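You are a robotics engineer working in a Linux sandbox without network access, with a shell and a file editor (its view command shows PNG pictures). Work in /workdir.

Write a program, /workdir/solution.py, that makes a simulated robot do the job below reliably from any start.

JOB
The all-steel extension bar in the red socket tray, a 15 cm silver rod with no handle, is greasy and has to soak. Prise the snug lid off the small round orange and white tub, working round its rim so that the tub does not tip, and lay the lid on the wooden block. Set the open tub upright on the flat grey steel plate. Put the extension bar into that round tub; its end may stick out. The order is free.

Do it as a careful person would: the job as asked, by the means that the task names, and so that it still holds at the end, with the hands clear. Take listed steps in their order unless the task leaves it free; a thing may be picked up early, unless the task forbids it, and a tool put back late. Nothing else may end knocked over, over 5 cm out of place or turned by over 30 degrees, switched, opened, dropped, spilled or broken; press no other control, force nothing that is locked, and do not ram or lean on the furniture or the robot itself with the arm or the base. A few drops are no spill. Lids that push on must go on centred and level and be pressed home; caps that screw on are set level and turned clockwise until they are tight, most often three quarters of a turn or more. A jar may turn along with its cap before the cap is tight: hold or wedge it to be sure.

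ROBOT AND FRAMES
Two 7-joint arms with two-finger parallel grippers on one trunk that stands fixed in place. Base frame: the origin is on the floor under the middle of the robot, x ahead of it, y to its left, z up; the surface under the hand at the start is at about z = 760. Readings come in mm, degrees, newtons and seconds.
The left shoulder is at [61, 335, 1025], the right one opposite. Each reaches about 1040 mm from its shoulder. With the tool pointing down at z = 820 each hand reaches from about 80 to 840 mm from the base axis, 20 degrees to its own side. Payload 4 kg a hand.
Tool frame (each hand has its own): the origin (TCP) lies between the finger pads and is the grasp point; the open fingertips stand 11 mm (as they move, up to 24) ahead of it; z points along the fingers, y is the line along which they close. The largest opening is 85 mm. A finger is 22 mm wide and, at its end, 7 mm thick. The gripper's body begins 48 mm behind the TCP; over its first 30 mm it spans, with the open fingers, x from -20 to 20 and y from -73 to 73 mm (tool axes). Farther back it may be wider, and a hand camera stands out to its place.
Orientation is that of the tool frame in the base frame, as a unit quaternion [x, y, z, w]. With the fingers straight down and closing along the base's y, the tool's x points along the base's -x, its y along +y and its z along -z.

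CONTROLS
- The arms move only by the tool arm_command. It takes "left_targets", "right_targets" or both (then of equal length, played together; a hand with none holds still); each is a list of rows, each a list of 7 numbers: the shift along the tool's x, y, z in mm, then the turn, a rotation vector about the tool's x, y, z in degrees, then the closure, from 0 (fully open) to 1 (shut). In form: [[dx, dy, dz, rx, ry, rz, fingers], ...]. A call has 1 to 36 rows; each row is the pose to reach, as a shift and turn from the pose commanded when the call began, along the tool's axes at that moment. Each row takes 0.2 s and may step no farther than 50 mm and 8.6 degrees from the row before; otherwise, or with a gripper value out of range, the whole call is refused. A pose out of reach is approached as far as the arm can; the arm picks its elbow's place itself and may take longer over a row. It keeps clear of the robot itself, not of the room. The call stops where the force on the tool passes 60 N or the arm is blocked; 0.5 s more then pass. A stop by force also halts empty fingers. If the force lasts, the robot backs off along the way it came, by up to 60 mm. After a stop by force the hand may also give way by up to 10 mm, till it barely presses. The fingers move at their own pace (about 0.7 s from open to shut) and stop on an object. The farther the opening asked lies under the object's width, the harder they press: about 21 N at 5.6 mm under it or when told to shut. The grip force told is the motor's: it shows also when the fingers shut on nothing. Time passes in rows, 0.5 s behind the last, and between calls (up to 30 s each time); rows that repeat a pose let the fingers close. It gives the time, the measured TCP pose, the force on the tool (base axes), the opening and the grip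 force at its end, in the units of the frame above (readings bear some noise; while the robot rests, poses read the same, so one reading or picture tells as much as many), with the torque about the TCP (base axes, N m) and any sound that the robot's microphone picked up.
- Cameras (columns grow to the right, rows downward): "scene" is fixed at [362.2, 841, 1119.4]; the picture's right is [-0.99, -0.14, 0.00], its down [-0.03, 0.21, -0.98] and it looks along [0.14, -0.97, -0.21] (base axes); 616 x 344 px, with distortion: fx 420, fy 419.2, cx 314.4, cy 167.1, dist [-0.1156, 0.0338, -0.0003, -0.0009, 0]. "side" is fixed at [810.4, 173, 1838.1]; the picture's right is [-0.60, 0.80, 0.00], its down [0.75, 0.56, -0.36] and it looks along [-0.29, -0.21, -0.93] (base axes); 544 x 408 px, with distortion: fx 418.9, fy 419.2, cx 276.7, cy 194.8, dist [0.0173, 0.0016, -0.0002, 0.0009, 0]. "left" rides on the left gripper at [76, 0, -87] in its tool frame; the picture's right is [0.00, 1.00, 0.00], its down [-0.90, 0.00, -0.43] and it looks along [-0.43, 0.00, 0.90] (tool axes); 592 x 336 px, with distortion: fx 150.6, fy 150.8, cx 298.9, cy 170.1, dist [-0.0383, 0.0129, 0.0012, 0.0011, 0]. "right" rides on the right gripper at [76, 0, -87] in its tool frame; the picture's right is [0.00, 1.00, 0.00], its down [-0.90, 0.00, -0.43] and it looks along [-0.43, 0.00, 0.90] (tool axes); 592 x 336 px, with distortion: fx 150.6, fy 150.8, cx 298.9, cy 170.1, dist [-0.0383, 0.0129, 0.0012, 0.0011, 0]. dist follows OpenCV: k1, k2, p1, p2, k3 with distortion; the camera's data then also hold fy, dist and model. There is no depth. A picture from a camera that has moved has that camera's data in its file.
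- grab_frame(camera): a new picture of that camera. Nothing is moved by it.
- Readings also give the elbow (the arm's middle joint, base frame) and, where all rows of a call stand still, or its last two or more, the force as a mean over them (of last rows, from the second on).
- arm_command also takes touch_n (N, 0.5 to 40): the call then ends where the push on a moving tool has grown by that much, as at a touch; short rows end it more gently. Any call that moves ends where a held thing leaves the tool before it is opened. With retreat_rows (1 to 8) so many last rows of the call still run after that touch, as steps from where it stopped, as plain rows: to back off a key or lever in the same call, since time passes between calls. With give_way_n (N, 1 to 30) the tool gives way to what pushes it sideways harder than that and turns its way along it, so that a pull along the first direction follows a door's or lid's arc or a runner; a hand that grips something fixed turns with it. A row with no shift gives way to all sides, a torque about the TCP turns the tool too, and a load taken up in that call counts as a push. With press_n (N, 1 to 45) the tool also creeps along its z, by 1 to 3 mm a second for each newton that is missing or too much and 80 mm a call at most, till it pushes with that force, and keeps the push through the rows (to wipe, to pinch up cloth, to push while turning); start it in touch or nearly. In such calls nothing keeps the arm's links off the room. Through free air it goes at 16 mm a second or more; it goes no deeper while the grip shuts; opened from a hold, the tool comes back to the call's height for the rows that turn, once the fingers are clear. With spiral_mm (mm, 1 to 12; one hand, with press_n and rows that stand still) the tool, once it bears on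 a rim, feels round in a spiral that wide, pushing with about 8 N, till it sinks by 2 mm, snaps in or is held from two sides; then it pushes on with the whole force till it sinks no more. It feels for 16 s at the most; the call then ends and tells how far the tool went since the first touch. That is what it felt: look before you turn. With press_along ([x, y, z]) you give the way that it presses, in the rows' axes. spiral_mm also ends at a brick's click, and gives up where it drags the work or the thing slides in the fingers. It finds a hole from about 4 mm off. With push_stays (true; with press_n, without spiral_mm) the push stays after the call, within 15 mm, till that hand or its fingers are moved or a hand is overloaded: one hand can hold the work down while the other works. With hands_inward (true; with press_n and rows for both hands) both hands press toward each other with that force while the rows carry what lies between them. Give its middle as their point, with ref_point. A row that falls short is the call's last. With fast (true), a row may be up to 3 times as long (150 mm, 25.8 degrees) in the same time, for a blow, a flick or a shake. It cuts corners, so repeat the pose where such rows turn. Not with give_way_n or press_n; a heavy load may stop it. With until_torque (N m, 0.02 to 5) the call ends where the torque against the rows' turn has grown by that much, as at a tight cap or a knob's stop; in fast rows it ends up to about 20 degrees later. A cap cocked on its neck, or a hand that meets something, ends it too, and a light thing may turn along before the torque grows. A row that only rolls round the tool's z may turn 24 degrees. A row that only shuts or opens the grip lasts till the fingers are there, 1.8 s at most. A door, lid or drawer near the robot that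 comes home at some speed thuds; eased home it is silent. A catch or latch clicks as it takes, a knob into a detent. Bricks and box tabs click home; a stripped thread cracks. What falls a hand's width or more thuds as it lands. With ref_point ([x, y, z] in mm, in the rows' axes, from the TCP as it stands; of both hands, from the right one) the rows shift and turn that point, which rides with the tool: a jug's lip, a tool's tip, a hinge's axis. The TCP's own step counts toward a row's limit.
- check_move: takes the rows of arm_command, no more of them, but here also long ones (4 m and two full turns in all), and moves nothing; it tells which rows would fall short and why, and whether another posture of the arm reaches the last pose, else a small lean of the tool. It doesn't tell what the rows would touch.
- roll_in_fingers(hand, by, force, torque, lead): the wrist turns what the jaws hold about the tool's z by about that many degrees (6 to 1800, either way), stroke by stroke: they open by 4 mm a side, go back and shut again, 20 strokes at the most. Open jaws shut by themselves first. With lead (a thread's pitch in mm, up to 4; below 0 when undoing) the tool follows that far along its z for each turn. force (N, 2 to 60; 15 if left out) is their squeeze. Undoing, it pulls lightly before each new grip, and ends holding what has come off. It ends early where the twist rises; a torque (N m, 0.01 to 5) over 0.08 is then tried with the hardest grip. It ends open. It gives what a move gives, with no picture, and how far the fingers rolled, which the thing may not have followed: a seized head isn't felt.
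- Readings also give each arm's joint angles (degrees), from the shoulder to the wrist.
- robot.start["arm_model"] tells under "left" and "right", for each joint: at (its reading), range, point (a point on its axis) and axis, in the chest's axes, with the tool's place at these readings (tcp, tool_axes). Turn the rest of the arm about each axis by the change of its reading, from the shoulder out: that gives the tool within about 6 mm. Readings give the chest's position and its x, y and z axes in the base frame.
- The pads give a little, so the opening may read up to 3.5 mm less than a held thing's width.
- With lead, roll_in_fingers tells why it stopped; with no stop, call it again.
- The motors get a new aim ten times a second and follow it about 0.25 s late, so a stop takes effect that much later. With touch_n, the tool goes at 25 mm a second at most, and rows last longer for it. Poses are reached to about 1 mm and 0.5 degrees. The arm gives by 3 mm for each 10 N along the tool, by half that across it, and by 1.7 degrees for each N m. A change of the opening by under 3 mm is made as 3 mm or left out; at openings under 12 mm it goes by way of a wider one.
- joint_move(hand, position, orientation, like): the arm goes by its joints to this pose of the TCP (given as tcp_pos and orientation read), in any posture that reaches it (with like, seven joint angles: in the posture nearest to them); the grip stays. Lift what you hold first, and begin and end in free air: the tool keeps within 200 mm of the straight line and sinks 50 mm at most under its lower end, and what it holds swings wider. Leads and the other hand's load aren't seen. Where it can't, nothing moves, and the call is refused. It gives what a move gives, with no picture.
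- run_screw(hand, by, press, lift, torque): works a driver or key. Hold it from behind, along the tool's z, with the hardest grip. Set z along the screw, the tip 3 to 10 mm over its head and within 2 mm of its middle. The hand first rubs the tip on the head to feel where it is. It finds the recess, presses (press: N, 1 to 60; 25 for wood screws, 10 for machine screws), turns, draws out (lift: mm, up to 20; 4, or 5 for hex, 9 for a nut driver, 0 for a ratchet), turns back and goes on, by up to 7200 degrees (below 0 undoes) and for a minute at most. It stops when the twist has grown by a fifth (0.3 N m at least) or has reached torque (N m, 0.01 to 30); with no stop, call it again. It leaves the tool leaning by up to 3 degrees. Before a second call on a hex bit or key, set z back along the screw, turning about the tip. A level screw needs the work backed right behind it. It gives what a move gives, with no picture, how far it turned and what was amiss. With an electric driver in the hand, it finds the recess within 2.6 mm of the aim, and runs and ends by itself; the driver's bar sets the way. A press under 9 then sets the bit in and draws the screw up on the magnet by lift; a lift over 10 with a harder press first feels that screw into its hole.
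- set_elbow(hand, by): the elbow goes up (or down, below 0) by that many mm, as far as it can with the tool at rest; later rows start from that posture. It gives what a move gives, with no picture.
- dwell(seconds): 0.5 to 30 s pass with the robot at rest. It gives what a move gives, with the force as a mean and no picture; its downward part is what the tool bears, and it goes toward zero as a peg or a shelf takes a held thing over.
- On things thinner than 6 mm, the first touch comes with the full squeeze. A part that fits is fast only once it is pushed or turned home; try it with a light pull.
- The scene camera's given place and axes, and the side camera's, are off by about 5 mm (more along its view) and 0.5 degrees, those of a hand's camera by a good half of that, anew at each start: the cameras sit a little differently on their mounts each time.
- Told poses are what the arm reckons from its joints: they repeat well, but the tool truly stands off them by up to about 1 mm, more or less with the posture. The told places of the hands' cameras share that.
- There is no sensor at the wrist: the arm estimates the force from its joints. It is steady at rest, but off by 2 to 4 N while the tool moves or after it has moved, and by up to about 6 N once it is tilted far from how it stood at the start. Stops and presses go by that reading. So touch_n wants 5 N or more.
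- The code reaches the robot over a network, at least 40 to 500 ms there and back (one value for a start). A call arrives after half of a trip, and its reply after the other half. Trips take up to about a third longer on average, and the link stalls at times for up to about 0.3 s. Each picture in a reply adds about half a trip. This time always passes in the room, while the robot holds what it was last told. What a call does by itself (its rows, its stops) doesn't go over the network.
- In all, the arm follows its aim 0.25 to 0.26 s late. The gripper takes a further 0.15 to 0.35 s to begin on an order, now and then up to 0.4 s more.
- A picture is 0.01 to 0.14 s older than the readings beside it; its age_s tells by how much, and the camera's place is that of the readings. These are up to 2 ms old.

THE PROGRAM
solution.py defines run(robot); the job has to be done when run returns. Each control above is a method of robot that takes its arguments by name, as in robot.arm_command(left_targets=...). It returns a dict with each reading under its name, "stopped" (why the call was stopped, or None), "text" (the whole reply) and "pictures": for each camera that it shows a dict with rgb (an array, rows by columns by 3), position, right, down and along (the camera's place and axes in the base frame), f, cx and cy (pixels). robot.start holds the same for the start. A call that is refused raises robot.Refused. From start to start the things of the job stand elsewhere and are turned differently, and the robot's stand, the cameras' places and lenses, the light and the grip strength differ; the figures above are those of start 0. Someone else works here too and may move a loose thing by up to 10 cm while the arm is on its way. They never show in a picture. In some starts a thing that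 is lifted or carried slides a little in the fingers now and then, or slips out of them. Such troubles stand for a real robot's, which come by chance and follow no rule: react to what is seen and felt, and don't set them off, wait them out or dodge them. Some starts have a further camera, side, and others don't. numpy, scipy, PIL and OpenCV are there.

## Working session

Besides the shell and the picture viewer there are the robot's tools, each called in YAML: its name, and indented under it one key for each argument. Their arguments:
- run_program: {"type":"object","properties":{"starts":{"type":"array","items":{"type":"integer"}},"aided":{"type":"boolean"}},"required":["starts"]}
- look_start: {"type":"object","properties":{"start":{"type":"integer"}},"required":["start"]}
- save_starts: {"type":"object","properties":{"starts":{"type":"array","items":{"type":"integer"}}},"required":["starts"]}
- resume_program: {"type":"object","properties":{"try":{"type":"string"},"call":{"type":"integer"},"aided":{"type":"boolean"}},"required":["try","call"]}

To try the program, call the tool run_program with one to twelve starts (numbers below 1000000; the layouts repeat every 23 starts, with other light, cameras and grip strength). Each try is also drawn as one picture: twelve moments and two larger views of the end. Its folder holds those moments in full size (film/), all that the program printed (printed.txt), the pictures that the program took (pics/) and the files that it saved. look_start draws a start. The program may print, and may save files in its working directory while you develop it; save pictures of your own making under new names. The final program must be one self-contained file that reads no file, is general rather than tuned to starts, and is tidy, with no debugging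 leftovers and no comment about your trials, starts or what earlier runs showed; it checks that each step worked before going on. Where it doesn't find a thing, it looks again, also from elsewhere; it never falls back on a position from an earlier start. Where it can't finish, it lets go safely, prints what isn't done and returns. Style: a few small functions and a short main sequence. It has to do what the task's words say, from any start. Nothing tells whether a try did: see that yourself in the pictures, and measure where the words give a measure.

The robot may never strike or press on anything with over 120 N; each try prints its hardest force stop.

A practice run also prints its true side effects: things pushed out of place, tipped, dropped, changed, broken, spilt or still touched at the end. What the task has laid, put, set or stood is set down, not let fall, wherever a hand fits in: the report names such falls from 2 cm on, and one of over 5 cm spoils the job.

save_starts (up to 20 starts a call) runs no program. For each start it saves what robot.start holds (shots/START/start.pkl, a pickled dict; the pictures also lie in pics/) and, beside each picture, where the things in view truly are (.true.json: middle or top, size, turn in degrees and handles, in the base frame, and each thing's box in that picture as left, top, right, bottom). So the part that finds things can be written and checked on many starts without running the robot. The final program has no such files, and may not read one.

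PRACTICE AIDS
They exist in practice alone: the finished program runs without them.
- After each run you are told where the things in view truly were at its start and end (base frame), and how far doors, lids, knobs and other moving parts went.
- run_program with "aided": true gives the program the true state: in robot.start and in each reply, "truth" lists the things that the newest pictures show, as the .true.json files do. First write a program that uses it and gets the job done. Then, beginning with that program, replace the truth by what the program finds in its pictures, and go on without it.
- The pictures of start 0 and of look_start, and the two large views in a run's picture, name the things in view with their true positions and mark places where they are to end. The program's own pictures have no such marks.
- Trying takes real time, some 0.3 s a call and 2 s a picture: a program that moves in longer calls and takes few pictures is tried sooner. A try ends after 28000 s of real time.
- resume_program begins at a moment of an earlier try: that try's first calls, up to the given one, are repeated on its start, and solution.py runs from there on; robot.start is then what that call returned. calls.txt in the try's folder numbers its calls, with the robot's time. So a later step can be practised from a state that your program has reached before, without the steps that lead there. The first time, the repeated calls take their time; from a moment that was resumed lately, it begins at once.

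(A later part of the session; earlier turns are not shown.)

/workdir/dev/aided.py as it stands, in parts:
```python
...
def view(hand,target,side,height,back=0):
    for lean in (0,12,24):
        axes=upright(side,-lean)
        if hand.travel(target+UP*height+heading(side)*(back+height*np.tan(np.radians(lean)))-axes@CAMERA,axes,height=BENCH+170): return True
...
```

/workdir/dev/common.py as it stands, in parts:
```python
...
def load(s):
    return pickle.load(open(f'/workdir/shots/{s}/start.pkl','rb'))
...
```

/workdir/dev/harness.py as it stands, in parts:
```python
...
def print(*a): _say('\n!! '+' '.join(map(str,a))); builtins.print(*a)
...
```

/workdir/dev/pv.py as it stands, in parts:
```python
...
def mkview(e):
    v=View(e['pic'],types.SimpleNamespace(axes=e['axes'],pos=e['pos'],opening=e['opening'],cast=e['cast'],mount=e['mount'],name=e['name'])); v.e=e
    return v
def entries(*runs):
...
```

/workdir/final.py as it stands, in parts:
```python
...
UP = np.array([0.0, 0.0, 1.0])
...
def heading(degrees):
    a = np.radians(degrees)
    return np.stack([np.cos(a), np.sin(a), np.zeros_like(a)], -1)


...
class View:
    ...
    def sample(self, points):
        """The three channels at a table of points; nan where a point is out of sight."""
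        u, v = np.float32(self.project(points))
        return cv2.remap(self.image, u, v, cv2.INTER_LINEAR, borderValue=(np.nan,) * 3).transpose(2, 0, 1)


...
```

```bash
cd /workdir && cat src/c_hand.py
```

```text
# ---------------------------------------------------------------- the hands

# What a hand carries: its name, its shape as balls in the tool frame, and the pose it was taken from.
Load = namedtuple("Load", "name balls source")


class Hand:
    """One arm with its gripper and camera, moved by poses (place, axes) in the base frame."""

    def __init__(self, robot, name, things):
        self.robot, self.name, self.things, self.reply = robot, name, things, robot.start
        self.side = 1 if name == "left" else -1
        self.shoulder = np.array([61.0, 335.0 * self.side, 1025.0])
        model = robot.start["arm_model"][name]
        self.roll_sense = np.sign(np.dot(model["axis"][6], model["tool_axes"][2]))
        self.cast, self.mount = colour_cast(robot.start["pictures"][name]), np.zeros(3)
        self.aim, self.asked, self.heard = (self.pos, self.axes), self.opening, ""
        self.load = None

    pos = property(lambda self: np.array(self.reply[self.name + "_tcp_pos"]))
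    axes = property(lambda self: Rotation.from_quat(self.reply[self.name + "_orientation"]).as_matrix())
    opening = property(lambda self: self.reply[self.name + "_opening"])
    holding = property(lambda self: self.asked == 0 and self.opening > 2.5)

    def rows(self, poses, step, swing):
        """Steps through the poses; a pose may add the opening to reach there."""
        rows, (here, axes), opening = [], self.aim, self.asked
        for there, goal, *wanted in poses:
            spin = Rotation.from_matrix(axes.T @ goal).as_rotvec(degrees=True)
            count = int(max(np.linalg.norm(there - here) / step, np.linalg.norm(spin) / swing)) + 1
            wanted = wanted[0] if wanted else opening
            rows += [(here + (there - here) * share, axes @ turn(spin * share), opening + (wanted - opening) * share)
                     for share in np.arange(1, count + 1) / count]
            here, axes, opening = there, goal, wanted
        return rows

    def targets(self, rows):
        (origin, base), last, targets = self.aim, np.zeros(3), []
        for pos, axes, opening in rows:
            spin = Rotation.from_matrix(base.T @ axes).as_rotvec(degrees=True)
            around = spin * (1 - 360 / max(np.linalg.norm(spin), 1e-6))
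            last = min(spin, around, key=lambda vector: np.linalg.norm(vector - last))
            targets.append(np.r_[base.T @ (pos - origin), last, np.clip(1 - opening / WIDEST, 0, 1)].tolist())
        return {self.name + "_targets": targets}

    def stretch(self, pos, axes):
        """The distance from the shoulder to the wrist."""
        return np.linalg.norm(pos - 310 * axes[:, 2] - self.shoulder)

    def reaches(self, poses):
        rows = self.rows(poses, 300, 31)
        return (len(rows) <= 36 and all(240 < self.stretch(pos, axes) < 740 for pos, axes, _ in rows)
                and "short" not in self.robot.check_move(**self.targets(rows))["text"])

    def clearance(self, pos, axes, ignore=()):
        """The smallest gap between the hand with its load and the bench or the things on it."""
        balls = np.array(hand_balls(self.asked) + (self.load.balls if self.load else []))
        centres = pos + balls[:, :3] @ axes.T
        gaps = [centres[:, 2] - BENCH]
        for name in self.things.keys() - {"bar", self.load and self.load.name, *ignore}:
            thing, size = self.things[name], KINDS[name].size
            local = (centres - thing.foot) @ turn(UP * thing.yaw)
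            beside = from_circle(local, size[0] / 2) if KINDS[name].turns == 1 else from_box(local, size)
            gaps.append(np.hypot(np.maximum(beside, 0), np.maximum(local[:, 2] - size[2], 0)))
        return np.min(np.array(gaps) - balls[:, 3])

    def follow(self, poses, step=35, swing=7.5, strict=True, **options):
        """Move through the poses and tell whether the move ran to its end; if strict, it has to."""
        rows = self.rows(poses, step, swing)
        for part in np.array_split(np.arange(len(rows)), len(rows) // (21 if step > 20 else 36) + 1):
            self.reply = self.robot.arm_command(**self.targets([rows[i] for i in part]), **options)
            pos, axes, self.asked = rows[part[-1]]
            arrived = not self.reply["stopped"] and np.linalg.norm(self.pos - pos) < 8
            self.aim = (pos, axes) if arrived and self.load else (self.pos, self.axes)
            self.heard += str(self.reply.get("heard") or "")
            if not arrived:
                break
        if strict:
            require(arrived, f"the {self.name} hand was stopped ({self.reply['stopped'] or 'out of reach'})")
            require(self.holding or not self.load, f"the {self.name} hand lost what it held")
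        return arrived

    def go(self, pos, step=35, **options):
        return self.follow([(pos, self.aim[1])], step, **options)

    def grip(self, opening):
        self.asked = opening
        self.reply = self.robot.arm_command(**{self.name + "_targets": [[0] * 6 + [1 - opening / WIDEST]]})

    def take(self, name, balls):
        self.grip(0)
        require(self.holding, f"the {name} was missed")
        self.load = Load(name, balls, self.aim)

    def release(self, opening):
        self.grip(opening)
        self.aim, self.load = (self.pos, self.axes), None

    def route(self, pos, axes, then=()):
        """The lowest clear way to a pose from which the poses in then are in reach; None if there is none."""
        here, now = self.aim
        x, y, z, w = Rotation.from_matrix(now.T @ axes).as_quat()
        roll = wrap(2 * np.degrees(np.arctan2(z, w)))
        tilt = Rotation.from_matrix(axes @ turn([0, 0, -roll]) @ now.T).as_rotvec(degrees=True)
        wrist = self.reply[self.name + "_joint angles"][6]
        for way in sorted((roll, roll - np.copysign(360, roll)),
                          key=lambda way: abs(way) + 2 * abs(wrist + self.roll_sense * way)):
            for height in min(here[2], pos[2]) + np.arange(0, 301, 15) if abs(way) < 330 else []:
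                start, end = at(here, max(here[2], height)), at(pos, max(pos[2], height))
                poses = [(start + (end - start) * s, turn(tilt * s) @ now @ turn([0, 0, way * s]))
                         for s in np.linspace(0, 1, 25)]
                if all(self.clearance(*pose) > (15 if self.load else 30) for pose in poses):
                    poses = poses[::4 if abs(way) > 120 else 12] + [(pos, axes)]
                    if self.reaches(poses + list(then)):
                        return poses
                    break
        return None

    def travel(self, options, what):
        """Go to the first option in reach, each (place, axes, poses to follow, label), and return its label."""
        options = [option for option in options if 240 < self.stretch(*option[:2]) < 740]
        for parked in (False, True):
            for pos, axes, then, label in options if parked or self.load else options[:4]:
                poses = self.route(pos, axes, then)
                if poses:
                    self.follow(poses, 25 if self.load else 35)
                    return label
            require(not parked and not self.load, f"the {self.name} hand cannot reach {what}")
            self.park()

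    def slanted(self, camera_side, lean, target):
        """Tool axes for fingers down but swung away from the shoulder, for a longer reach."""
        return turn(heading(bearing(target - self.shoulder) - 90) * lean) @ upright(camera_side)

    def look(self):
        return View(self.robot.grab_frame(camera=self.name)["pictures"][self.name], self)

    def look_at(self, target, distance, sides=(180, 135, 225, 90, 270), aside=0):
        """A picture of a place from above, the camera on one of the given sides of the hand."""
        poses = (self.slanted(side, lean, target) for lean in (0, 12, 24, 36) for side in sides)
        self.travel(((target - axes @ (CAMERA + [0, aside, distance]), axes, (), None) for axes in poses),
                    "a place to look from")
        return self.look()

    def park(self):
        """Rise and go aside, into the posture of the start."""
        home = np.array([340.0, 400.0 * self.side, BENCH + 400])
        if np.linalg.norm(self.pos - home) > 10:
            inward = (home - self.pos) * [0.25, 0.25, 0]
            self.follow([(at(self.pos, max(self.pos[2], BENCH + 150)), self.axes),
                         (at(self.pos + inward, max(self.pos[2], BENCH + 290)), self.axes)], strict=False)
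            self.reply = self.robot.joint_move(
                hand=self.name, position=home.tolist(), like=self.robot.start[self.name + "_joint angles"],
                orientation=Rotation.from_matrix(upright(180 + 20 * self.side)).as_quat().tolist())
            self.aim = self.pos, self.axes

    def let_go(self):
        """Set down what is held where it came from, and draw the hand back."""
        if self.load and self.holding:
            pos, axes = self.load.source
            self.follow(self.route(pos + UP * 30, axes) or [self.aim], 20, strict=False)
            self.go(at(self.aim[0], pos[2]), 5, strict=False, touch_n=14)
        elif self.load:
            lost = self.things[self.load.name]
            middle = self.pos + self.axes @ np.mean(self.load.balls, axis=0)[:3]
            self.things[self.load.name] = lost._replace(foot=at(middle, lost.foot[2]))
        if self.load:
            self.release(AJAR)
        if self.clearance(*self.aim) < 30:
            self.go(self.pos - self.axes[:, 2] * 50, 10, strict=False)
```

```bash
cd /workdir && cat src/d_job.py
```

```text
# ---------------------------------------------------------------- finding things

OUTLOOKS = ((330, 200, 30), (420, 120, 5), (480, 330, 20))


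def overview(hands, outlook):
    """Pictures of the bench from both hands, held high."""
    x, y, lean = outlook
    for hand in hands:
        if not hand.load:
            axes = upright(180, -lean)
            hand.travel([(np.array([x, y * hand.side, BENCH + 470]) - axes @ CAMERA, axes, (), None)], "an outlook")
    return [hand.look() for hand in hands]


def note(things, name, thing):
    """Keep a find if it fits well enough, and tell whether it does."""
    if thing.score >= KINDS[name].enough:
        things[name] = thing
    return thing.score >= KINDS[name].enough


def over(thing, things, name, margin=0):
    """Whether a thing's middle is over the named one, by a margin."""
    return from_box((thing.foot - things[name].foot) @ turn(UP * things[name].yaw), KINDS[name].size) < -margin


def search(views, name, things):
    if name == "bar" and "tray" in things:
        return locate(views, name, things["tray"].foot, TRAY[0] / 2)
    return locate(views, name, (1000 if name == "bin" else 600, 0), 600)


def survey(hands):
    """Find what stands on the bench, from more outlooks if need be."""
    things, finds = hands[0].things, {}
    views = [View(hand.robot.start["pictures"][hand.name], hand) for hand in hands]
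    for outlook in OUTLOOKS:
        views += overview(hands, outlook)
        for name in ("lid", "block", "plate", "tray", "bin"):
            if name not in things:
                finds[name] = search(views, name, things)
                note(things, name, finds[name])
        if len(things) == len(finds):
            break
    things.update({name: finds[name] for name in ("lid", "block", "plate")}, bar=search(views, "bar", things),
                  tub=finds["lid"]._replace(foot=at(finds["lid"].foot, BENCH)))


def seek(hand, hands, name, distance=230):
    """A close look at a thing; if it is not where it was, a search of the bench."""
    things = hand.things
    guess = things.get(name)
    for outlook in (*OUTLOOKS, None):
        for _ in range(3 if guess else 0):
            view = hand.look_at(guess.foot + UP * KINDS[name].size[2], distance)
            floors = [PLATE[2] * over(guess, things, "plate")] if name == "tub" else None
            found = locate([view], name, guess.foot, floors=floors)
            if note(things, name, found) and np.linalg.norm(found.foot - guess.foot) < 30:
                return found
            if found.score < KINDS[name].enough * 0.7:
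                break
            guess = found
        require(outlook, f"the {name} is not to be found")
        guess = search(overview(hands, outlook), name, things)


def stayed(view, name, things, tolerance):
    """Whether a thing is still where it was; if it shows elsewhere, that is noted."""
    known = things[name]
    found = locate([view], name, known.foot, floors=[known.foot[2] - BENCH])
    turned = abs(wrap(found.yaw - known.yaw, 180))
    if found.score >= KINDS[name].enough * 0.7 and apart(found.foot, known.foot) < tolerance and turned < 8:
        return True
    note(things, name, found)
    return False


def calibrate(left, right):
    """Fix the lid's middle and both cameras' true places from views of the lid with the hands turned."""
    things, views = left.things, []
    top = things["lid"].foot + UP * LID_HEIGHT
    for hand, plan in ((right, ((160, 0), (130, 90))), (left, ((180, 0), (240, -90), (300, 0), (0, 0)))):
        (left if hand is right else right).park()
        views += [hand.look_at(top, 170, (side, side - 20, side + 20), aside) for side, aside in plan]
    finds = [locate([view], "lid", top, floors=[things["lid"].foot[2] - BENCH]) for view in views]
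    rows, values = [np.eye(8)[2:] * 0.12], [np.r_[left.mount, right.mount] * -0.12]
    for view, found in zip(views, finds):
        ray = found.foot + UP * LID_HEIGHT - view.pos
        shift = (np.eye(3) - np.outer(ray, UP) / ray[2])[:2] @ view.tool
        rows.append(np.hstack([np.eye(2), -shift * (view.hand is left), -shift * (view.hand is right)]))
        values.append(found.foot[:2])
    rows, values = np.vstack(rows), np.concatenate(values)
    answer = np.linalg.lstsq(rows, values, rcond=None)[0]
    require(min(found.score for found in finds) > 0.5 and abs(rows @ answer - values).max() < 2.5,
            "the lid did not stay put while it was measured")
    left.mount, right.mount = left.mount + answer[2:5], right.mount + answer[5:]
    things["lid"] = things["lid"]._replace(foot=at(answer, things["lid"].foot[2]))
    things["tub"] = things["lid"]._replace(foot=at(answer, BENCH))


# ---------------------------------------------------------------- the lid

ROUND, PRISE_PITCH, LAY_PITCH, LAY_OPENING = (-70, -35, 0, 35, 70), 18.0, 42.0, 40.0
LID_IN_HAND = np.array([0.0, -2.0, 61.0])


def rim_pose(tub, side, around, radius, rise):
    """The pose with the lower fingertip's nearest corner at a place by the lid's lower edge."""
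    axes, tip = sideways(side, PRISE_PITCH), tub + heading(side + around) * radius + UP * (LID_SEAT + rise)
    return tip - axes @ [HALF_FINGER * np.sign(around), -AJAR / 2, fingertip(AJAR)], axes


def free_places(left, tub, side):
    """The places round the rim where the hand has room."""
    return [around for around in ROUND if all(
        left.clearance(*pose, ignore=("lid", "tub")) > 6 and 260 < left.stretch(*pose) < 725
        for pose in (rim_pose(tub, side, around, radius, -7) for radius in (55, 75)))]


def flank(left, right, tub):
    """Bring the left hand beside the lid, and stand the right fingers behind it as a backstop."""
    left.grip(AJAR)
    room = {side: free_places(left, tub, side) for side in range(20, 200, 10)}
    sides = sorted((side for side in room if 0 in room[side] and len(room[side]) > 2),
                   key=lambda side: abs(side - 85) - 25 * len(room[side]))
    side = left.travel(((*rim_pose(tub, side, 0, 85, -7),
                         [rim_pose(tub, side, 0, 55, -7), rim_pose(tub, side, 0, 38, 55)], side) for side in sides),
                       "the lid's edge")
    right.grip(0)
    stop, back = tub - heading(side) * (LID_RADIUS + 12) + UP * (LID_SEAT + 5), -heading(side) * 10
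    poses = [(stop - axes[:, 2] * 10, axes) for axes in (right.slanted(side + 90, lean, stop) for lean in (0, 12, 24))]
    pos, axes = right.travel(((pos + back + UP * 50, axes, [(pos, axes)], (pos, axes)) for pos, axes in poses),
                             "behind the lid")
    require(stayed(right.look(), "lid", right.things, 4), "the tub has moved")
    right.follow([(pos + back, axes), (pos, axes)], 10)
    return side


def prise(left, right, tub, side):
    """Lift the lid's edge a little at place after place round the rim, till it pops."""
    def skirting(start, end):
        return [rim_pose(tub, side, around, 70, -7) for around in np.linspace(start, end, 2 + abs(end - start) // 18)]

    places = [around for around in free_places(left, tub, side) if left.reaches(skirting(0, around))]
    here, left.heard = 0, ""
    for rise in (2, 4, 6):
        for around in places:
            left.follow(skirting(here, around), 20)
            left.follow([rim_pose(tub, side, around, 55.5, height) for height in (-7, rise)], 3)
            left.follow([rim_pose(tub, side, around, radius, -7) for radius in (55.5, 70)], 5)
            here = around
        if "pop" in left.heard:
            break
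        places.reverse()
    left.follow(skirting(here, 0), 20)
    require(stayed(right.look(), "lid", right.things, 8), "the tub has moved")


def pinch_lid(left, right, tub, side):
    """Raise the loose lid's edge, slide the finger under it, pinch it and lift it off."""
    left.follow([rim_pose(tub, side, 0, *place) for place in ((54, -7), (54, 15), (50, 18), (38, 22))], 2.5)
    axes = left.axes
    left.follow([(left.pos - axes[:, 1] * 10, axes, 10)], 2)
    left.take("lid", [(*LID_IN_HAND + 45 * heading(around)[[0, 2, 1]], 14) for around in range(0, 360, 30)])
    right.go(right.pos - heading(side) * 25, 10)
    right.park()
    left.follow([(left.pos - heading(side) * 4 + UP * rise, axes) for rise in (3, 30)], 4)


def shortfall(block, side):
    """How far short of its place the lid's far edge must touch down to be well on the block."""
    room = np.min(np.array(BLOCK[:2]) / 2 / np.maximum(abs(heading(side - block.yaw)[:2]), 0.1))
    return max(LID_RADIUS + 12 - room, 0)


def lay_poses(block, side):
    """Poses that touch the lid's far edge on the block, let it sink on the lower finger, and draw that out."""
    axes, out, short = sideways(side, LAY_PITCH), heading(side), shortfall(block, side)
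    hinge = block.foot + UP * BLOCK[2] - out * (LID_RADIUS - 6 - short)
    rest = axes @ [0, -LAY_OPENING / 2, LID_IN_HAND[2] - LID_RADIUS]
    path = [hinge + 2 * LID_RADIUS * (out * np.cos(tilt) + UP * np.sin(tilt)) - rest
            for tilt in np.radians(np.linspace(LAY_PITCH + 2, 10.5, 4))]
    path += [path[-1] - out * short, path[-1] + out * (40 - short)]
    touch = path[0] - axes[:, 1] * (LAY_OPENING - LID_HEIGHT) / 2
    return [(touch, axes)] + [(pos, axes, LAY_OPENING) for pos in path]


def lay_lid(left):
    for _ in range(3):
        block = left.things["block"]
        sides = sorted(range(0, 260, 10), key=lambda side: abs(side - 130) + 5 * shortfall(block, side))
        ways = [lay_poses(block, side) for side in sides]
        poses = left.travel(((way[0][0] + UP * 30, way[0][1], way, way) for way in ways
                             if min(left.clearance(*pose[:2], ignore=["block"]) for pose in way) > 6), "the block")
        if stayed(left.look(), "block", left.things, 8):
            break
    else:
        raise Setback("the block is not where it was")
    left.follow(poses[:1], 5)
    require(stayed(left.look(), "block", left.things, 8), "the block has moved")
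    left.load = None
    left.things["lid"] = Thing(1, block.foot + UP * BLOCK[2], 0)
    for p in poses[1:]:
        left.follow([p], 4)


def lid_to_block(left, right):
    """One go at the lid; true if it lies on the block."""
    hands, things = (left, right), left.things
    right.park()
    lid = seek(left, hands, "lid", 200)
    if lid.foot[2] == BENCH + BLOCK[2]:
        return over(lid, things, "block", 10)
    require(lid.foot[2] > BENCH, "the lid lies on the bench")
    calibrate(left, right)
    seek(left, hands, "block")
    tub = things["tub"].foot
    side = flank(left, right, tub)
    prise(left, right, tub, side)
    pinch_lid(left, right, tub, side)
    lay_lid(left)
    return False


# ---------------------------------------------------------------- the tub

def grip_wall(left, tub, plate):
    """Take the tub by its wall, the camera free to see the plate; returns the TCP's place from the tub's foot."""
    left.grip(AJAR)
    options, onward = [], bearing(plate - tub)
    for side, corner in product(range(0, 360, 30), (90, -90)):
        hold, axes = heading(side + corner) * (TUB_RADIUS - 2.5) + UP * (TUB_HEIGHT - 4), upright(side)
        ends = [(foot + hold + UP * rise, axes) for foot, rise in ((tub, 0), (tub, 60), (plate, 30), (plate, 0))]
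        if min(left.clearance(*pose, ignore=["tub"]) for pose in ends) > 10:
            cost = abs(wrap(side + corner / 3 - onward)) + abs(wrap(side - 230))
            options.append((cost, (tub + hold + UP * 45, axes, ends, hold)))
    hold = left.travel(cheapest_first(options), "the tub")
    require(stayed(left.look(), "tub", left.things, 7), "the tub has moved")
    require(left.go(tub + hold, 8, strict=False, touch_n=10), "the fingers met the tub's rim")
    require(stayed(left.look(), "tub", left.things, 9), "the tub has moved")
    left.take("tub", [(*left.axes.T @ (heading(around) * 40 + UP * 5 - hold), 10) for around in range(0, 360, 45)])
    left.go(tub + hold + UP * 20, 3)
    return hold


def plate_past_tub(left, hold):
    """Where the plate shows beside the tub in the hand."""
    view = left.look()
    view.blank(np.array([left.pos - hold + heading(around) * (TUB_RADIUS + 4) + UP * z
                         for around in range(0, 360, 20) for z in (0, TUB_HEIGHT)]))
    return locate([view], "plate", left.things["plate"].foot)


def set_tub(left, hold):
    """Carry the tub low to the plate, with a look before and over it, and set it down."""
    things, axes = left.things, left.aim[1]
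    for gap in (130, 0, 0, 0):
        foot = things["plate"].foot + UP * PLATE[2]
        back = heading(bearing(left.pos - hold - foot)) * min(gap, apart(left.pos - hold, foot))
        left.travel([(foot + hold + back + UP * 23, axes, (), None)], "the plate")
        plate = plate_past_tub(left, hold)
        moved = apart(plate.foot, foot) > 10 and note(things, "plate", plate)
        if not moved and not gap:
            break
    left.go(foot + hold * [0.97, 0.97, 1] - UP, 2, strict=False, touch_n=14)
    require(left.holding and left.reply["left_contact_force"][2] > -5, "the plate does not bear the tub")
    left.release(AJAR)
    things["tub"] = Thing(1, foot, 0)
    left.go(left.pos + UP * 60, 10)


def tub_to_plate(left, right):
    """One go at the tub; true if it stands on the plate."""
    hands, things = (left, right), left.things
    right.park()
    tub = seek(left, hands, "tub", 180)
    if tub.foot[2] > BENCH and apart(tub.foot, things["plate"].foot) < 15:
        return True
    if tub.foot[2] == BENCH:
        seek(left, hands, "plate")
    set_tub(left, grip_wall(left, tub.foot, things["plate"].foot + UP * PLATE[2]))
    return False


# ---------------------------------------------------------------- the bar

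def clutter(view, bar, yaw, along):
    """How much stands where the fingers would come down beside the bar."""
    points = np.array([[(along + x, side * y, 0) for x in range(-16, 17, 2)] for side in (-1, 1) for y in range(11, 29, 2)])
    _, red, _ = view.sample(at(bar.foot, BENCH + 46) + points @ turn(UP * yaw).T)
    return np.mean(np.nan_to_num(ramp(red, 0.3, 0.15), nan=0.03))


def grip_options(right, view, bar):
    """Ways to grip the bar where nothing stands beside it, the best first."""
    options = []
    inward = bar.yaw if heading(bar.yaw) @ (right.shoulder - bar.foot) > 0 else bar.yaw + 180
    for (yaw, sense), along, lean in product(((inward, -1), (inward + 180, 1)), range(2, 63, 4), (0, 10, 20)):
        axes = upright(yaw, sense * lean)
        tip = bar.foot + heading(yaw) * along + UP * (1.5 + HALF_FINGER * np.sin(np.radians(lean)))
        pos = tip - axes[:, 2] * fingertip(BAR_WIDTH)
        cost = 400 * clutter(view, bar, yaw, along + 0.5 * sense * -lean) + abs(along - 18) / 4 + lean / 2 + 8 * (sense > 0)
        options.append((cost, (pos + UP * 65, axes, [(pos, axes), (pos + UP * 90, axes)], (pos, yaw))))
    return cheapest_first(options)


def overhang(view, middle, along):
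    """How far from its supposed middle the held bar ends on the camera's side."""
    reach = np.arange(-10, 170, 2)
    across = np.cross(along, UP)
    shade = steely(*view.sample(middle + reach[:, None] * along + np.array([-13, -2, 2, 13])[:, None, None] * across))
    proud = np.nan_to_num(shade[1:3].mean(0) - np.minimum(shade[0], shade[3]) - 0.17, nan=0.01)
    return reach[np.argmax(np.cumsum(proud * (reach < 150)))]


def pick_bar(right, bar):
    """Take the bar out of the tray; returns its far end and its direction, in the tool frame."""
    right.grip(28)
    inward = bar.yaw if heading(bar.yaw) @ (right.shoulder - bar.foot) > 0 else bar.yaw + 180
    view = right.look_at(bar.foot, 220, (inward, inward + 20))
    bar = locate([view], "bar", bar.foot)
    require(note(right.things, "bar", bar), "the bar is out of sight")
    pos, yaw = right.travel(grip_options(right, view, bar), "the bar")
    require(stayed(right.look(), "bar", right.things, 10), "the bar has moved")
    require(right.go(pos, 8, strict=False, touch_n=10) or right.pos[2] < pos[2] + 4, "the fingers met something in the tray")
    middle, along = right.axes.T @ (bar.foot + UP * 8 - pos), right.axes.T @ heading(yaw)
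    right.take("bar", [(*middle + along * reach, 10) for reach in range(-70, 71, 20)])
    right.go(pos + UP * 70, 10)
    end = middle + along * (overhang(right.look(), right.pos + right.axes @ middle, heading(yaw)) - BAR_LENGTH)
    require(end @ along < -62, "the bar is held too near its lower end")
    return end, along


def dip_bar(right, end, along):
    """Stand the bar's end on the tub's floor, the bar leaning to the rim, and let go."""
    for _ in range(3):
        tub = right.things["tub"].foot
        if stayed(right.look_at(tub + UP * TUB_HEIGHT, 170, (135, 120, 150, 180, 90)), "tub", right.things, 5):
            break
    else:
        raise Setback("the tub is not where it was")
    options = []
    for side in (120, 135, 105, 150, 90, 165, 180, 75, 60):
        axes = upright(side, 52 + np.degrees(np.arcsin(along[2])))
        pos = tub - heading(side) * 22 + UP * 9 - axes @ end
        if right.clearance(pos + UP * 20, axes, ignore=["tub"]) > 10:
            options.append((pos + UP * 105, axes, [(pos, axes), (pos - axes[:, 2] * 70, axes)], pos))
    pos = right.travel(options, "into the tub")
    right.go(pos - UP * 6, 5, strict=False, touch_n=6)
    right.release(26)
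    right.go(right.pos - right.axes[:, 2] * 70, 10)


def bar_shows(view, tub):
    """Whether something grey stands out of the paste."""
    points = grid(20, 2)
    shade = orange(*view.sample(tub + UP * (TUB_HEIGHT - PASTE_DEPTH) + points))[from_circle(points, 42) < 0]
    return np.mean(shade < np.nanmedian(shade) / 2) > 0.02


def bar_to_tub(left, right):
    """One go at the bar; true if it is in the tub."""
    hands = (left, right)
    left.park()
    tub = seek(right, hands, "tub", 180)
    if bar_shows(right.look(), tub.foot):
        return True
    dip_bar(right, *pick_bar(right, seek(right, hands, "bar")))
    return False


# ---------------------------------------------------------------- the job

def persist(step, hands, goes=6):
    """Repeat a step till it sees its work done."""
    for _ in range(goes):
        try:
            if step(*hands):
                return True
        except (Setback, hands[0].robot.Refused) as trouble:
            print("Setback:", trouble)
            for hand in hands:
                hand.let_go()
    return False


def run(robot):
    things = {}
    hands = Hand(robot, "left", things), Hand(robot, "right", things)
    steps = [(lid_to_block, "the lid on the block"), (tub_to_plate, "the tub on the plate"), (bar_to_tub, "the bar in the tub")]
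    survey(hands)
    while steps and persist(steps[0][0], hands):
        steps.pop(0)
    for hand in hands:
        hand.park()
    print("Not done: " + ", ".join(goal for _, goal in steps) if steps else "Done.")
```

```bash
cd /workdir && cat mk.sh dev/harness.py dev/ll.sh dev/l2.py dev/pv.py dev/sub.py; ls; ls runs | tail -30
```

```text
#!/bin/bash
cd /workdir; cat src/a_geom.py src/b0.py src/c_hand.py src/d_job.py > final.py
if [ "$1" = final ]; then cp final.py solution.py; else cat final.py dev/harness.py > solution.py; fi
python -c "import solution" && wc -l final.py


# ================= development harness
import pickle, builtins, sys, traceback
_T={}; _LOG=[]; _L=[]; _R=[None]; _last={}; _time=[0]
_N={'lid':'lid','tub':'hand cleaner tub','block':'oak bench block','plate':'surface plate','bar':'extension bar'}
def _say(s): _L.append(s)
def print(*a): _say('\n!! '+' '.join(map(str,a))); builtins.print(*a)
def _note(rep):
    for t in rep.get('truth',[]) or []:
        _T[t['name']]=t
        if t['name'] in _N.values():
            v=[int(x) for x in t['centre']]+[t['tilt']]; k=t['name']
            if k in _last and max(abs(a-b) for a,b in zip(v,_last[k]))>2: _say('{%s %d,%d,%d t%d}'%(k.split()[-1],*v)); _last[k]=v
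            _last.setdefault(k,v)
class _Robot:
    def __init__(s,r): s._r=r; s.start=r.start; s.Refused=r.Refused; s.n=0; s.checks=0
    def __getattr__(s,k):
        f=getattr(s._r,k)
        def g(**kw):
            rep=f(**kw); s.n+=1
            if k=='check_move':
                s.checks+=1
                if 'short' in rep['text']: _X.append('%d %s'%(s.n,rep['text'][:200]))
            else: _note(rep); _time[0]=rep.get('time_s',_time[0])
            if rep.get('stopped'): _say('[stop#%d %s]'%(s.n,str(rep['stopped'])[:60]))
            if rep.get('heard'): _say('[heard %s]'%rep['heard'])
            return rep
        return g
_X=[]
_vi=View.__init__
def _init(s,p,h):
    _vi(s,p,h); s.k=len(_LOG)
    _LOG.append(dict(pic=p,name=h.name,pos=h.pos,axes=h.axes,opening=h.opening,cast=h.cast,mount=h.mount.copy(),T=dict(_T),tag='/'.join(f.name for f in traceback.extract_stack()[-5:-1] if f.name not in('look','w','<listcomp>','persist','_run')),call=_R[0].n))
View.__init__=_init
_loc=locate
def locate(views,name,*a,**k):
    f=_loc(views,name,*a,**k); e=''
    t=_T.get(_N.get(name,'extension bar'))
    if t:
        c=at(t['centre'],0)
        if name=='tray': c=c+20*heading(t['yaw'])
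        if name=='bin': c=c+30*heading(t['yaw'])+350*heading(t['yaw']-90)
        e='%d,%d'%tuple(np.round(f.foot-c)[:2])
    else: e='@%d,%d'%tuple(f.foot[:2])
    _say('%s%d:%.2f(%s%s)'%(name,views[-1].k,f.score,e,'^%d'%(f.foot[2]-BENCH) if name in('lid','tub') else ''))
    return f
def _wrap(n):
    f=globals()[n]
    def w(*a,**k):
        _say('\n<%s #%d %ds>'%(n,_R[0].n,_time[0])); r=f(*a,**k)
        if n=='calibrate' and 'lid' in _T: _say('cal err %s L%s R%s'%((a[0].things['lid'].foot-_T['lid']['centre'])[:2].round(1),a[0].mount.round(1),a[1].mount.round(1)))
        if n=='flank': _say('side %d'%r)
        if n in('pinch_lid','grip_wall','pick_bar'): _say('op %.1f'%a[0].opening)
        return r
    globals()[n]=w
for _n in 'calibrate flank prise pinch_lid lay_lid tub_to_plate grip_wall set_tub bar_to_tub pick_bar dip_bar'.split(): _wrap(_n)
_run=run
def run(robot):
    _note(robot.start); r=_R[0]=_Robot(robot)
    try: _run(r)
    finally:
        _say('calls %d checks %d'%(r.n,r.checks))
        pickle.dump(_LOG,open('log2.pkl','wb')); open('lines.txt','w').write(' '.join(_L)+'\n'); open('short.txt','w').write('\n'.join(_X)+'\n')
_oh=overhang
def overhang(*a):
    r=_oh(*a); _say('overhang %d'%r); return r
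#!/bin/bash
# ll.sh RUN [from-pattern] [maxchars]
for d in /workdir/runs/$(printf %03d $1)_*; do echo "== ${d##*/}"; sed -n "/${2:-.}/,\$p" $d/lines.txt | tr '\n' ' ' | sed 's/  */ /g; s/0\.\([0-9][0-9]\)(/\1(/g' | head -c ${3:-1600}; echo; done
import sys; sys.path.insert(0,'/workdir/dev')
from common import *
# l2.py cols scale crop run:idx,idx ...
cols,scale,crop=int(sys.argv[1]),float(sys.argv[2]),sys.argv[3]; ims=[]
for a in sys.argv[4:]:
    r,_,ks=a.partition(':'); log=pickle.load(open(rundir(r)+'/log2.pkl','rb'))
    for k in ks.split(','):
      for k in ([int(k)] if k.lstrip('-').isdigit() else [i for i,e in enumerate(log) if k in e['tag']]):
        e=log[k]; im=e['pic']['rgb']
        if crop!='-': c=list(map(int,crop.split(','))); im=im[c[1]:c[3],c[0]:c[2]]
        ims.append(label(cv2.resize(im,None,fx=scale,fy=scale,interpolation=cv2.INTER_CUBIC if scale>1 else cv2.INTER_AREA),f"{r}.{k} {e['tag'][-24:]}"))
montage(ims,cols,'/workdir/v/a.png')
from common import *
import sys,time,collections,types
exec(open('/workdir/final.py').read())
NAME={'lid':'lid','tub':'hand cleaner tub','block':'oak bench block','plate':'surface plate','bar':'extension bar'}
def mkview(e):
    v=View(e['pic'],types.SimpleNamespace(axes=e['axes'],pos=e['pos'],opening=e['opening'],cast=e['cast'],mount=e['mount'],name=e['name'])); v.e=e
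    return v
def entries(*runs):
    for r in runs:
        for d in ([rundir(r)] if '_' in str(r) else sorted(glob.glob(f'/workdir/runs/{int(r):03d}_*'))):
            n=d[15:].replace('start','')
            if os.path.exists(d+'/log2.pkl'):
                for k,e in enumerate(pickle.load(open(d+'/log2.pkl','rb'))): yield '%s.%d'%(n,k),e
            elif os.path.exists(d+'/log.pkl'):
                casts={}
                for k,(tag,pic,T,seen,tcp) in enumerate(pickle.load(open(d+'/log.pkl','rb'))):
                    key=round(pic['f'],2),round(pic['cx'],2)
                    if key not in casts: casts[key]=colour_cast(pic)
                    yield '%s.%d'%(n,k),dict(pic=pic,axes=pic['tool'],pos=tcp,opening=pic['opening'],cast=casts[key],mount=np.zeros(3),name='',T=T,tag=tag)
def true(T,name):
    if name in('tray','bin'):
        b=T['extension bar']; a=heading(b['yaw']); n=heading(b['yaw']-90); c=at(b['centre'],BENCH)
        return (c+20*a if name=='tray' else c+30*a+350*n),b['yaw']
    t=T[NAME[name]]; return at(t['centre'],t['foot_top_z'][0]),t['yaw']
def sub(f,a,b):
    f='/workdir/src/'+{'a':'a_geom','b':'b0','c':'c_hand','d':'d_job'}[f]+'.py' if len(f)==1 else f
    s=open(f).read(); assert s.count(a)==1,(a,s.count(a)); open(f,'w').write(s.replace(a,b))
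dev
final.py
mk.sh
old
pics
runs
shots
solution.py
src
start0
v
011_start0
011_start1
012_start0
013_start0
013_start1
014_start0
014_start4
014_start6
015_start1
015_start10
015_start2
015_start3
015_start5
015_start7
016_start24
016_start30
016_start47
016_start53
016_start70
016_start76
017_start1
018_start10
018_start2
018_start3
019_start10
019_start2
020_start2
020_start4
020_start5
020_start6
```

```bash
cd /workdir && cat dev/common.py; ls dev old; dev/ll.sh 20 . 2400; ls runs/020_start2 runs/020_start2/film
```

```text
import pickle, json, glob, os
import numpy as np, cv2
from PIL import Image
def load(s):
    return pickle.load(open(f'/workdir/shots/{s}/start.pkl','rb'))
def truth(s):
    T={}
    for f in glob.glob(f'/workdir/shots/{s}/pics/*.true.json'):
        for t in json.load(open(f))['things']:
            T[t['name']]=t
    return T
def starts():
    return sorted(int(x) for x in os.listdir('/workdir/shots'))
def montage(ims, cols, path, scale=1):
    h=max(i.shape[0] for i in ims); w=max(i.shape[1] for i in ims)
    rows=(len(ims)+cols-1)//cols
    M=np.zeros((rows*h,cols*w,3),np.uint8)
    for k,i in enumerate(ims):
        if i.ndim==2: i=np.dstack([i]*3)
        r,c=divmod(k,cols); M[r*h:r*h+i.shape[0],c*w:c*w+i.shape[1]]=i
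    if scale!=1: M=cv2.resize(M,None,fx=scale,fy=scale,interpolation=cv2.INTER_CUBIC if scale>1 else cv2.INTER_AREA)
    Image.fromarray(M).save(path)
def label(im,t):
    im=np.ascontiguousarray(im).copy()
    cv2.putText(im,str(t),(4,16),cv2.FONT_HERSHEY_SIMPLEX,0.55,(0,0,0),3); cv2.putText(im,str(t),(4,16),cv2.FONT_HERSHEY_SIMPLEX,0.55,(255,255,0),1)
    return im
def rundir(r):
    a,_,b=str(r).partition('_')
    return glob.glob(f'/workdir/runs/{int(a):03d}_start{b or "*"}')[0]
def logs(*runs):
    for r in runs:
        for d in sorted(glob.glob(f'/workdir/runs/{int(r):03d}_*')):
            if os.path.exists(d+'/log.pkl'):
                for k,e in enumerate(pickle.load(open(d+'/log.pkl','rb'))): yield (d[14:].replace('start','')+'.%d'%k,)+tuple(e)
dev:
aided.py
base.py
common.py
e1.py
e2.py
e3.py
e4.py
e5.py
harness.py
kin.py
l2.py
ll.sh
ln.py
lv.py
mv.py
pv.py
sub.py
t1.py
t2.py
t3.py
t4.py
t5.py
t6.py
t7.py
t8.py
t9.py

old:
src1
== 020_start2
lid3:72(0,-1^83) block3:90(0,-3) plate3:61(-1,-1) tray3:80(-7,2) bin3:81(2,2) bar3:72(2,-1) lid4:87(1,1^83) <calibrate #11 22s> lid5:81(0,0^83) lid6:83(-2,-2^83) lid7:84(1,1^83) lid8:82(-2,3^83) lid9:85(-1,2^83) lid10:85(-2,0^83) cal err [-0.5 0.5] L[ 1.5 -0.2 -3.9] R[ 0.6 0.3 -4.8] block11:92(-1,1) <flank #37 61s> lid12:93(-2,0^83) side 80 <prise #46 80s> [heard pop] lid13:77(-2,1^83) <pinch_lid #60 99s> {lid 304,-49,861 t14} {lid 304,-51,888 t19} op 9.2 <lay_lid #67 116s> {lid 312,276,896 t43} block14:79(-1,1) {lid 313,275,866 t43} block15:79(-2,1) {lid 316,283,856 t33} {lid 318,288,845 t21} {lid 319,289,833 t9} {lid 319,289,825 t0} lid16:79(-1,1^60) <tub_to_plate #82 142s> tub17:94(0,-1^0) plate18:68(-1,1) <grip_wall #92 157s> tub19:92(0,0^0) tub20:77(0,0^0) {tub 307,-50,822 t5} op 5.2 <set_tub #100 168s> {tub 318,-140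,858 t5} plate21:74(-1,0) {tub 343,-257,860 t27} {plate 336,-277,777 t0} plate22:37(-55,-48) {tub 342,-257,854 t27} [stop#107 stopped in row 10 (left hand): the force on the tool changed] !! Setback: the plate does not bear the tub {tub 314,-35,831 t26} {tub 315,-35,820 t26} [stop#110 stopped in row 6 (left hand): the force on the tool changed ] {tub 320,-30,805 t0} <tub_to_plate #112 189s> tub23:95(0,0^0) plate24:66(-1,1) <grip_wall #118 195s> tub25:92(0,0^0) tub26:76(-1,0^0) {tub 324,-31,821 t5} op 5.2 <set_tub #128 207s> {tub 331,-147,858 t5} plate27:65(-1,1) {tub 338,-276,858 t5} plate28:21(-37,-57) {tub 335,-276,840 t2} <tub_to_plate #137 223s> tub29:94(0,-1^34) <bar_to_tub #140 225s> tub30:95(-1,-1^34) bar32:70(4,3) <pick_bar #149 241s> bar33:70(6,3) bar34:80(8,2) {bar 790,-127,773 t5} {bar 789,-128,843 t5} overhang 80 op 10.8 <dip_bar #160 256s> {bar 396,-340,944 t11} tub36:87(0,0^34) {bar 322,-256,969 t53} {bar 323,-257,862 t52} [stop#166 stopped in row 23 (right hand): the force on the tool change] <bar_to_tub #168 273s> tub37:92(-1,-1^34) bar39:51(517,186) bar40:52(514,183) bar41:53(515,183) bar43:51(512,182) bar44:53(515,184) bar45:54(514,184) bar46:52(515,183) bar48:67(427,187) bar49:57(521,184) bar50:52(515,189) bar51:54(514,183) bar53:36(513,192) bar54:52(514,183) bar55:52(515,183) bar56:52(515,183) !! Setback: the bar is not to be found <bar_to_tub #226 345s> tub57:92(-1,-1^34) bar59:51(517,186) bar60:53(514,183) bar61:51(514,183) bar63:50(512,182) bar64:52(515,183) bar65:54(514,184) bar66:52(514,183) bar68:67(428,187) bar69:5
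== 020_start4
lid3:77(-3,-3^83) block3:87(-2,-2) plate3:61(2,-4) tray3:84(-3,1) bin3:67(5,4) bar3:56(3,-8) lid4:89(-2,0^83) <calibrate #11 21s> lid5:91(0,-2^83) lid6:88(-2,-3^83) lid7:87(-2,-1^83) lid8:93(0,-3^83) lid9:90(3,-1^83) lid10:94(3,1^83) cal err [0.6 0.2] L[-2.6 0.8 0. ] R[ 1. 2.4 -3.2] block11:91(1,1) <flank #41 70s> lid12:89(-1,2^83) side 110 <prise #51 89s> [heard pop] lid13:76(-2,6^83) <pinch_lid #73 120s> {lid 522,219,861 t14} {lid 523,217,888 t20} op 9.2 <lay_lid #80 137s> {lid 689,382,890 t44} block14:81(-1,0) {lid 689,382,863 t43} block15:83(0,0) {lid 682,379,854 t31} {lid 678,377,843 t19} {lid 676,377,830 t5} {lid 677,376,825 t0} lid16:79(0,1^60) <tub_to_plate #94 159s> tub17:93(-1,-1^0) plate18:67(3,-2) <grip_wall #100 164s> tub19:89(-1,1^0) tub20:72(-2,2^0) {tub 523,217,821 t5} op 5.2 <set_tub #108 174s> {tub 526,204,805 t0} [stop#110 stopped in row 5 (left hand): the held thing left the tool; ] !! Setback: the left hand was stopped (stopped in row 5 (left hand): the held thing left the tool; the commanded pose is now the measured one) <tub_to_plate #112 178s> tub21:94(0,0^0) tub22:93(-2,0^0) plate23:68(3,-2) <grip_wall #121 184s> {tub 562,158,805 t0} {tub 564,155,805 t0} tub24:82(0,2^0) !! Setback: the tub has moved {tub 580,136,805 t0} <tub_to_plate #126 189s> tub25:93(-1,-1^0) plate26:68(3,-2) <grip_wall #132 194s> tub27:90(1,0^0) tub28:73(2,-1^0) {tub 575,137,819 t5} op 4.3 <set_tub #140 205s> {tub 534,119,857 t5} plate29:62(3,-3) {tub 413,69,856 t5} plate30:32(-43,-52) {tub 417,66,840 t2} <tub_to_plate #149 219s> tub31:90(-1,0^34) <bar_to_tub #152 221s> tub32:92(-1,0^34) bar34:61(3,-1) <pick_bar #161 242s> bar35:61(5,-2) bar36:72(12,-9) {bar 787,-190,773 t4} {bar 787,-189,843 t4} overhang 76 op 10.8 <dip_bar #172 256s> {bar 761,-147,771 t90} [stop#174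 stopped in row 5 (right hand): the held thing left the tool;] !! Setback: the right hand was stopped (stopped in row 5 (right hand): the held thing left the tool; the commanded pose is now the measured one) <bar_to_tub #175 258s> tub38:93(-1,0^34) bar40:65(2,2) bar41:62(1,1) <pick_bar #185 269s> bar42:69(4,3) bar43:59(11,-1) {bar 761,-145,842 t89} overhang 124 op 10.8 <dip_bar #196 284s> {bar 504,-24,948 t90} tub45:92(-1,-2^34) !! Setback: the right hand cannot reach into the tub {bar 761,-145,801 t90} {bar 761,-146,772 t90} <bar_to_tub #204 298s> tub46:92(-1,0^34) bar48:67(2,3) <pick_bar #211 305s>
== 020_start5
lid3:87(-3,-3^83) block3:88(-2,-3) plate3:62(2,3) tray3:81(-2,5) bin3:77(2,6) bar3:58(1,-4) lid4:92(0,-2^83) <calibrate #11 22s> lid5:79(4,0^83) lid6:80(0,-3^83) lid7:90(-1,-2^83) lid8:93(2,-2^83) lid9:90(4,-1^83) lid10:91(3,2^83) cal err [ 1.4 -0. ] L[-1.9 2. -0.9] R[ 1.7 -1.6 -7.3] block11:93(1,1) <flank #36 59s> lid12:93(1,1^83) side 100 <prise #44 75s> [heard pop] {lid 625,148,851 t3} {lid 624,147,849 t0} lid13:71(0,3^83) <pinch_lid #66 110s> {lid 624,146,861 t14} {lid 623,143,887 t20} op 9.2 <lay_lid #73 128s> {lid 736,333,895 t44} block14:82(0,3) {lid 736,333,864 t44} block15:88(0,1) {lid 732,341,855 t32} {lid 729,344,845 t20} {lid 728,345,832 t8} {lid 728,345,825 t0} lid16:79(1,0^60) <tub_to_plate #87 148s> tub17:95(1,0^0) plate18:77(2,2) <grip_wall #94 157s> tub19:92(2,-1^0) tub20:77(1,-2^0) {tub 621,149,820 t5} op 4.8 <set_tub #103 176s> {tub 447,17,858 t5} plate21:71(0,2) {tub 343,-62,858 t5} plate22:35(-62,29) {tub 345,-64,841 t3} [stop#110 stopped in row 13 (left hand): the force on the tool changed] !! Setback: the plate does not bear the tub {tub 621,150,824 t6} {tub 623,149,806 t2} [stop#113 stopped in row 7 (left hand): the force on the tool changed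 ] <tub_to_plate #115 200s> tub23:95(0,0^0) plate24:77(2,2) <grip_wall #121 207s> tub25:92(1,0^0) tub26:76(1,-1^0) {tub 619,150,821 t5} op 4.8 <set_tub #129 219s> {tub 445,16,858 t5} plate27:72(0,2) {tub 342,-62,857 t5} plate28:35(-62,28) {tub 345,-64,841 t3} [stop#136 stopped in row 13 (left hand): the force on the tool changed] !! Setback: the plate does not bear the tub {tub 620,150,825 t6} {tub 622,148,806 t2} <tub_to_plate #141 242s> tub29:94(0,0^0) plate30:77(2,2) <grip_wall #147 249s> tub31:92(1,0^0) tub32:76(1,-1^0) {tub 618,151,821 t5} op 4.8 <set_tub #155 262s> {tub 444,18,858 t5} plate33:71(0,2) {tub 341,-61,858 t5} plate34:34(-56,-67) {tub 343,-63,840 t2} <tub_to_plate #164 277s> tub35:95(-1,-1^34) <bar_to_tub #167 280s> tub36:95(-1,1^34) bar38:75(3,-2) <pick_bar #176 295s> bar39:67(5,-1) bar40:77(8,-4) {bar 751,-296,773 t4} {bar 752,-295,844 t4} overhang 76 op 10.8 <dip_bar #187 310s> {bar 406,-124,949 t5} tub42:88(0,0^34) {bar 330,-38,969 t52} {bar 331,-40,865 t52} [stop#193 stopped in row 23 (right hand): the force on the tool change] <bar_to_tub #195 327s> tub43:93(0,1^34) bar45:53(498,-247) bar46:54(496,-249) bar47:54(495,-249) bar49:47(506,-261) bar50:57(491,-250) bar51:54(496,-24
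== 020_start6
lid3:86(-1,-3^83) block3:87(-1,-2) plate3:50(-1,-1) tray3:83(-2,1) bin3:70(2,5) bar3:58(4,-5) lid4:87(1,-3^83) <calibrate #11 25s> lid5:83(0,1^83) lid6:87(0,-2^83) lid7:86(2,-3^83) lid8:91(3,-1^83) lid9:87(2,0^83) lid10:91(1,1^83) cal err [ 1.1 -1. ] L[ 0.5 1.6 -0.6] R[-0.8 -1.1 -4.8] block11:92(1,-1) <flank #37 73s> lid12:91(2,0^83) side 110 <prise #46 94s> [heard pop] {lid 520,146,851 t3} {lid 520,146,849 t0} lid13:73(0,2^83) <pinch_lid #68 132s> {lid 521,145,861 t14} {lid 521,142,888 t20} op 9.2 <lay_lid #75 152s> {lid 691,241,894 t44} block14:82(0,2) {lid 691,240,864 t44} block15:86(1,1) {lid 686,247,855 t32} {lid 683,251,845 t21} {lid 683,251,833 t8} {lid 683,251,825 t0} lid16:79(1,-1^60) <tub_to_plate #90 179s> tub17:94(0,-3^0) plate18:61(2,-1) <grip_wall #96 187s> tub19:92(0,-2^0) tub20:75(1,-2^0) {tub 517,146,821 t5} op 5.2 <set_tub #107 211s> {tub 470,119,858 t5} plate21:59(1,-1) {tub 358,54,858 t5} plate22:31(-49,-74) {tub 361,52,840 t2} <tub_to_plate #116 228s> tub23:94(-1,-2^34) <bar_to_tub #119 232s> tub24:94(0,-1^34) bar26:61(4,-1) <pick_bar #128 248s> bar27:64(3,-2) bar28:76(8,-9) {bar 785,-191,843 t0} overhang 74 op 11.2 <dip_bar #139 266s> {bar 423,-13,945 t10} tub30:90(-1,-1^34) {bar 346,74,971 t52} {bar 347,74,862 t52} <bar_to_tub #147 286s> tub31:91(0,-1^34) !! Done. calls 153 checks 33 
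runs/020_start2:
calls.txt
film
film.png
lines.txt
log2.pkl
pics
printed.txt
short.txt
solution.py

runs/020_start2/film:
00_0s.png
01_34s.png
02_61s.png
03_98s.png
04_127s.png
05_160s.png
06_201s.png
07_253s.png
08_320s.png
09_449s.png
10_556s.png
11_657s.png
```

View /workdir/start0/pics/000_side.png

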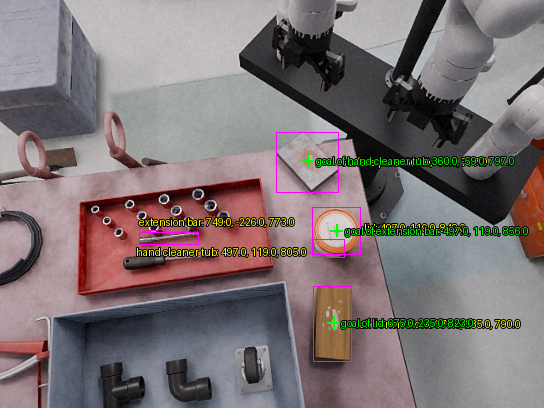

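```bash
cd /workdir && cat > dev/t10.py <<'EOF'
import sys; sys.path.insert(0,'/workdir/dev')
from pv import *
# overhang on logged views: near view (bar in tray) and lifted view
def oh(view, middle, along):
    reach = np.arange(-10, 150, 2)
    red = view.sample(middle + reach[:, None] * along + np.array([-1.5, 0, 1.5])[:, None, None] * np.cross(along, UP))[1].mean(0)
    return reach, red
for n,e in entries(19,20):
    if 'pick_bar' in e['tag'] and 'look_at' not in e['tag']:
        v=mkview(e); t=e['T']['extension bar']; c=np.array(t['centre'],float)
        x=e['axes'][:,0]; a=heading(t['yaw']); a=a*np.sign(a@x)
        a=np.cos(np.radians(0))*a
        r,red=oh(v,c,a)
        print(n,int(c[2]),''.join(' ' if np.isnan(q) else str(int(np.clip(q*10,0,9))) for q in red))
EOF
python dev/t10.py
```

```text
19_10.26 773 00000000000000000000000000000000000000000017888888877777666655556677776677778776
19_10.32 773 00000000000000000000000000000000000000000027777777767666666666666665555566666655
20_2.34 773 00000000000000000000000000000000000000000002788888877677766666556666666666678888
20_2.35 843 00000000000000000000000000000000000000000008778888778877777666666666788         
20_4.36 773 0000000000000000000000000000000000000000003989999887666766665555566666666667888 
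20_4.37 843 000000000000000000000000000000000000000000995689888889867666655666666777        
20_4.43 771 21111111111222223333233333334445555544344467651000000003861000000079766666667766
20_4.44 842             11                           677878877776662000008500005766667766677
20_4.50 771 11111111111111111111111122223333333222222366664100000000000000000287665555666666
20_4.51 841         111111111                     667877777777666500000391200066556666556666
20_4.57 771 11111111111112222222223333333344444433333456664200000000000000000587665555666666
20_4.58 842          1                             56788788777666651000010000057655666665555
20_5.40 773 00000000000000000000000000000000000000000037777877767777666655666776766767788877
20_5.41 844 00000000000000000000000000000000000000000038777778777777655666666677766555555   
20_6.28 773 00000000000000000000000000000000000000000068888887755555555554455555554555556777
20_6.29 843 000000000000000000000000000000000000000001965678787778755555545555455677        
```

```bash
cd /workdir && python dev/l2.py 2 1.6 150,0,450,260 20_4:36,37,43,44 && python - <<'EOF'
import pickle
log=pickle.load(open('/workdir/runs/020_start4/log2.pkl','rb'))
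for k in (36,43,44): print(log[k]['T']['extension bar'], log[k]['pos'], log[k]['axes'][:,0].round(2))
EOF
```

```text
{'name': 'extension bar', 'centre': [785.0, -191.0, 773.0], 'size': [150.0, 18.0, 19.0], 'yaw': 135.0, 'tilt': 0, 'foot_top_z': [764.0, 783.0]} [ 775.2 -177.3  856.3] [-0.7   0.69 -0.18]
{'name': 'extension bar', 'centre': [761.0, -147.0, 771.0], 'size': [150.0, 18.0, 19.0], 'yaw': 154.0, 'tilt': 90, 'foot_top_z': [760.0, 783.0]} [ 717.4 -116.9  854.3] [-0.88  0.47  0.  ]
{'name': 'extension bar', 'centre': [761.0, -145.0, 842.0], 'size': [150.0, 18.0, 19.0], 'yaw': 153.0, 'tilt': 89, 'foot_top_z': [831.0, 853.0]} [ 716.6 -118.7  860.3] [-0.88  0.47  0.  ]
```

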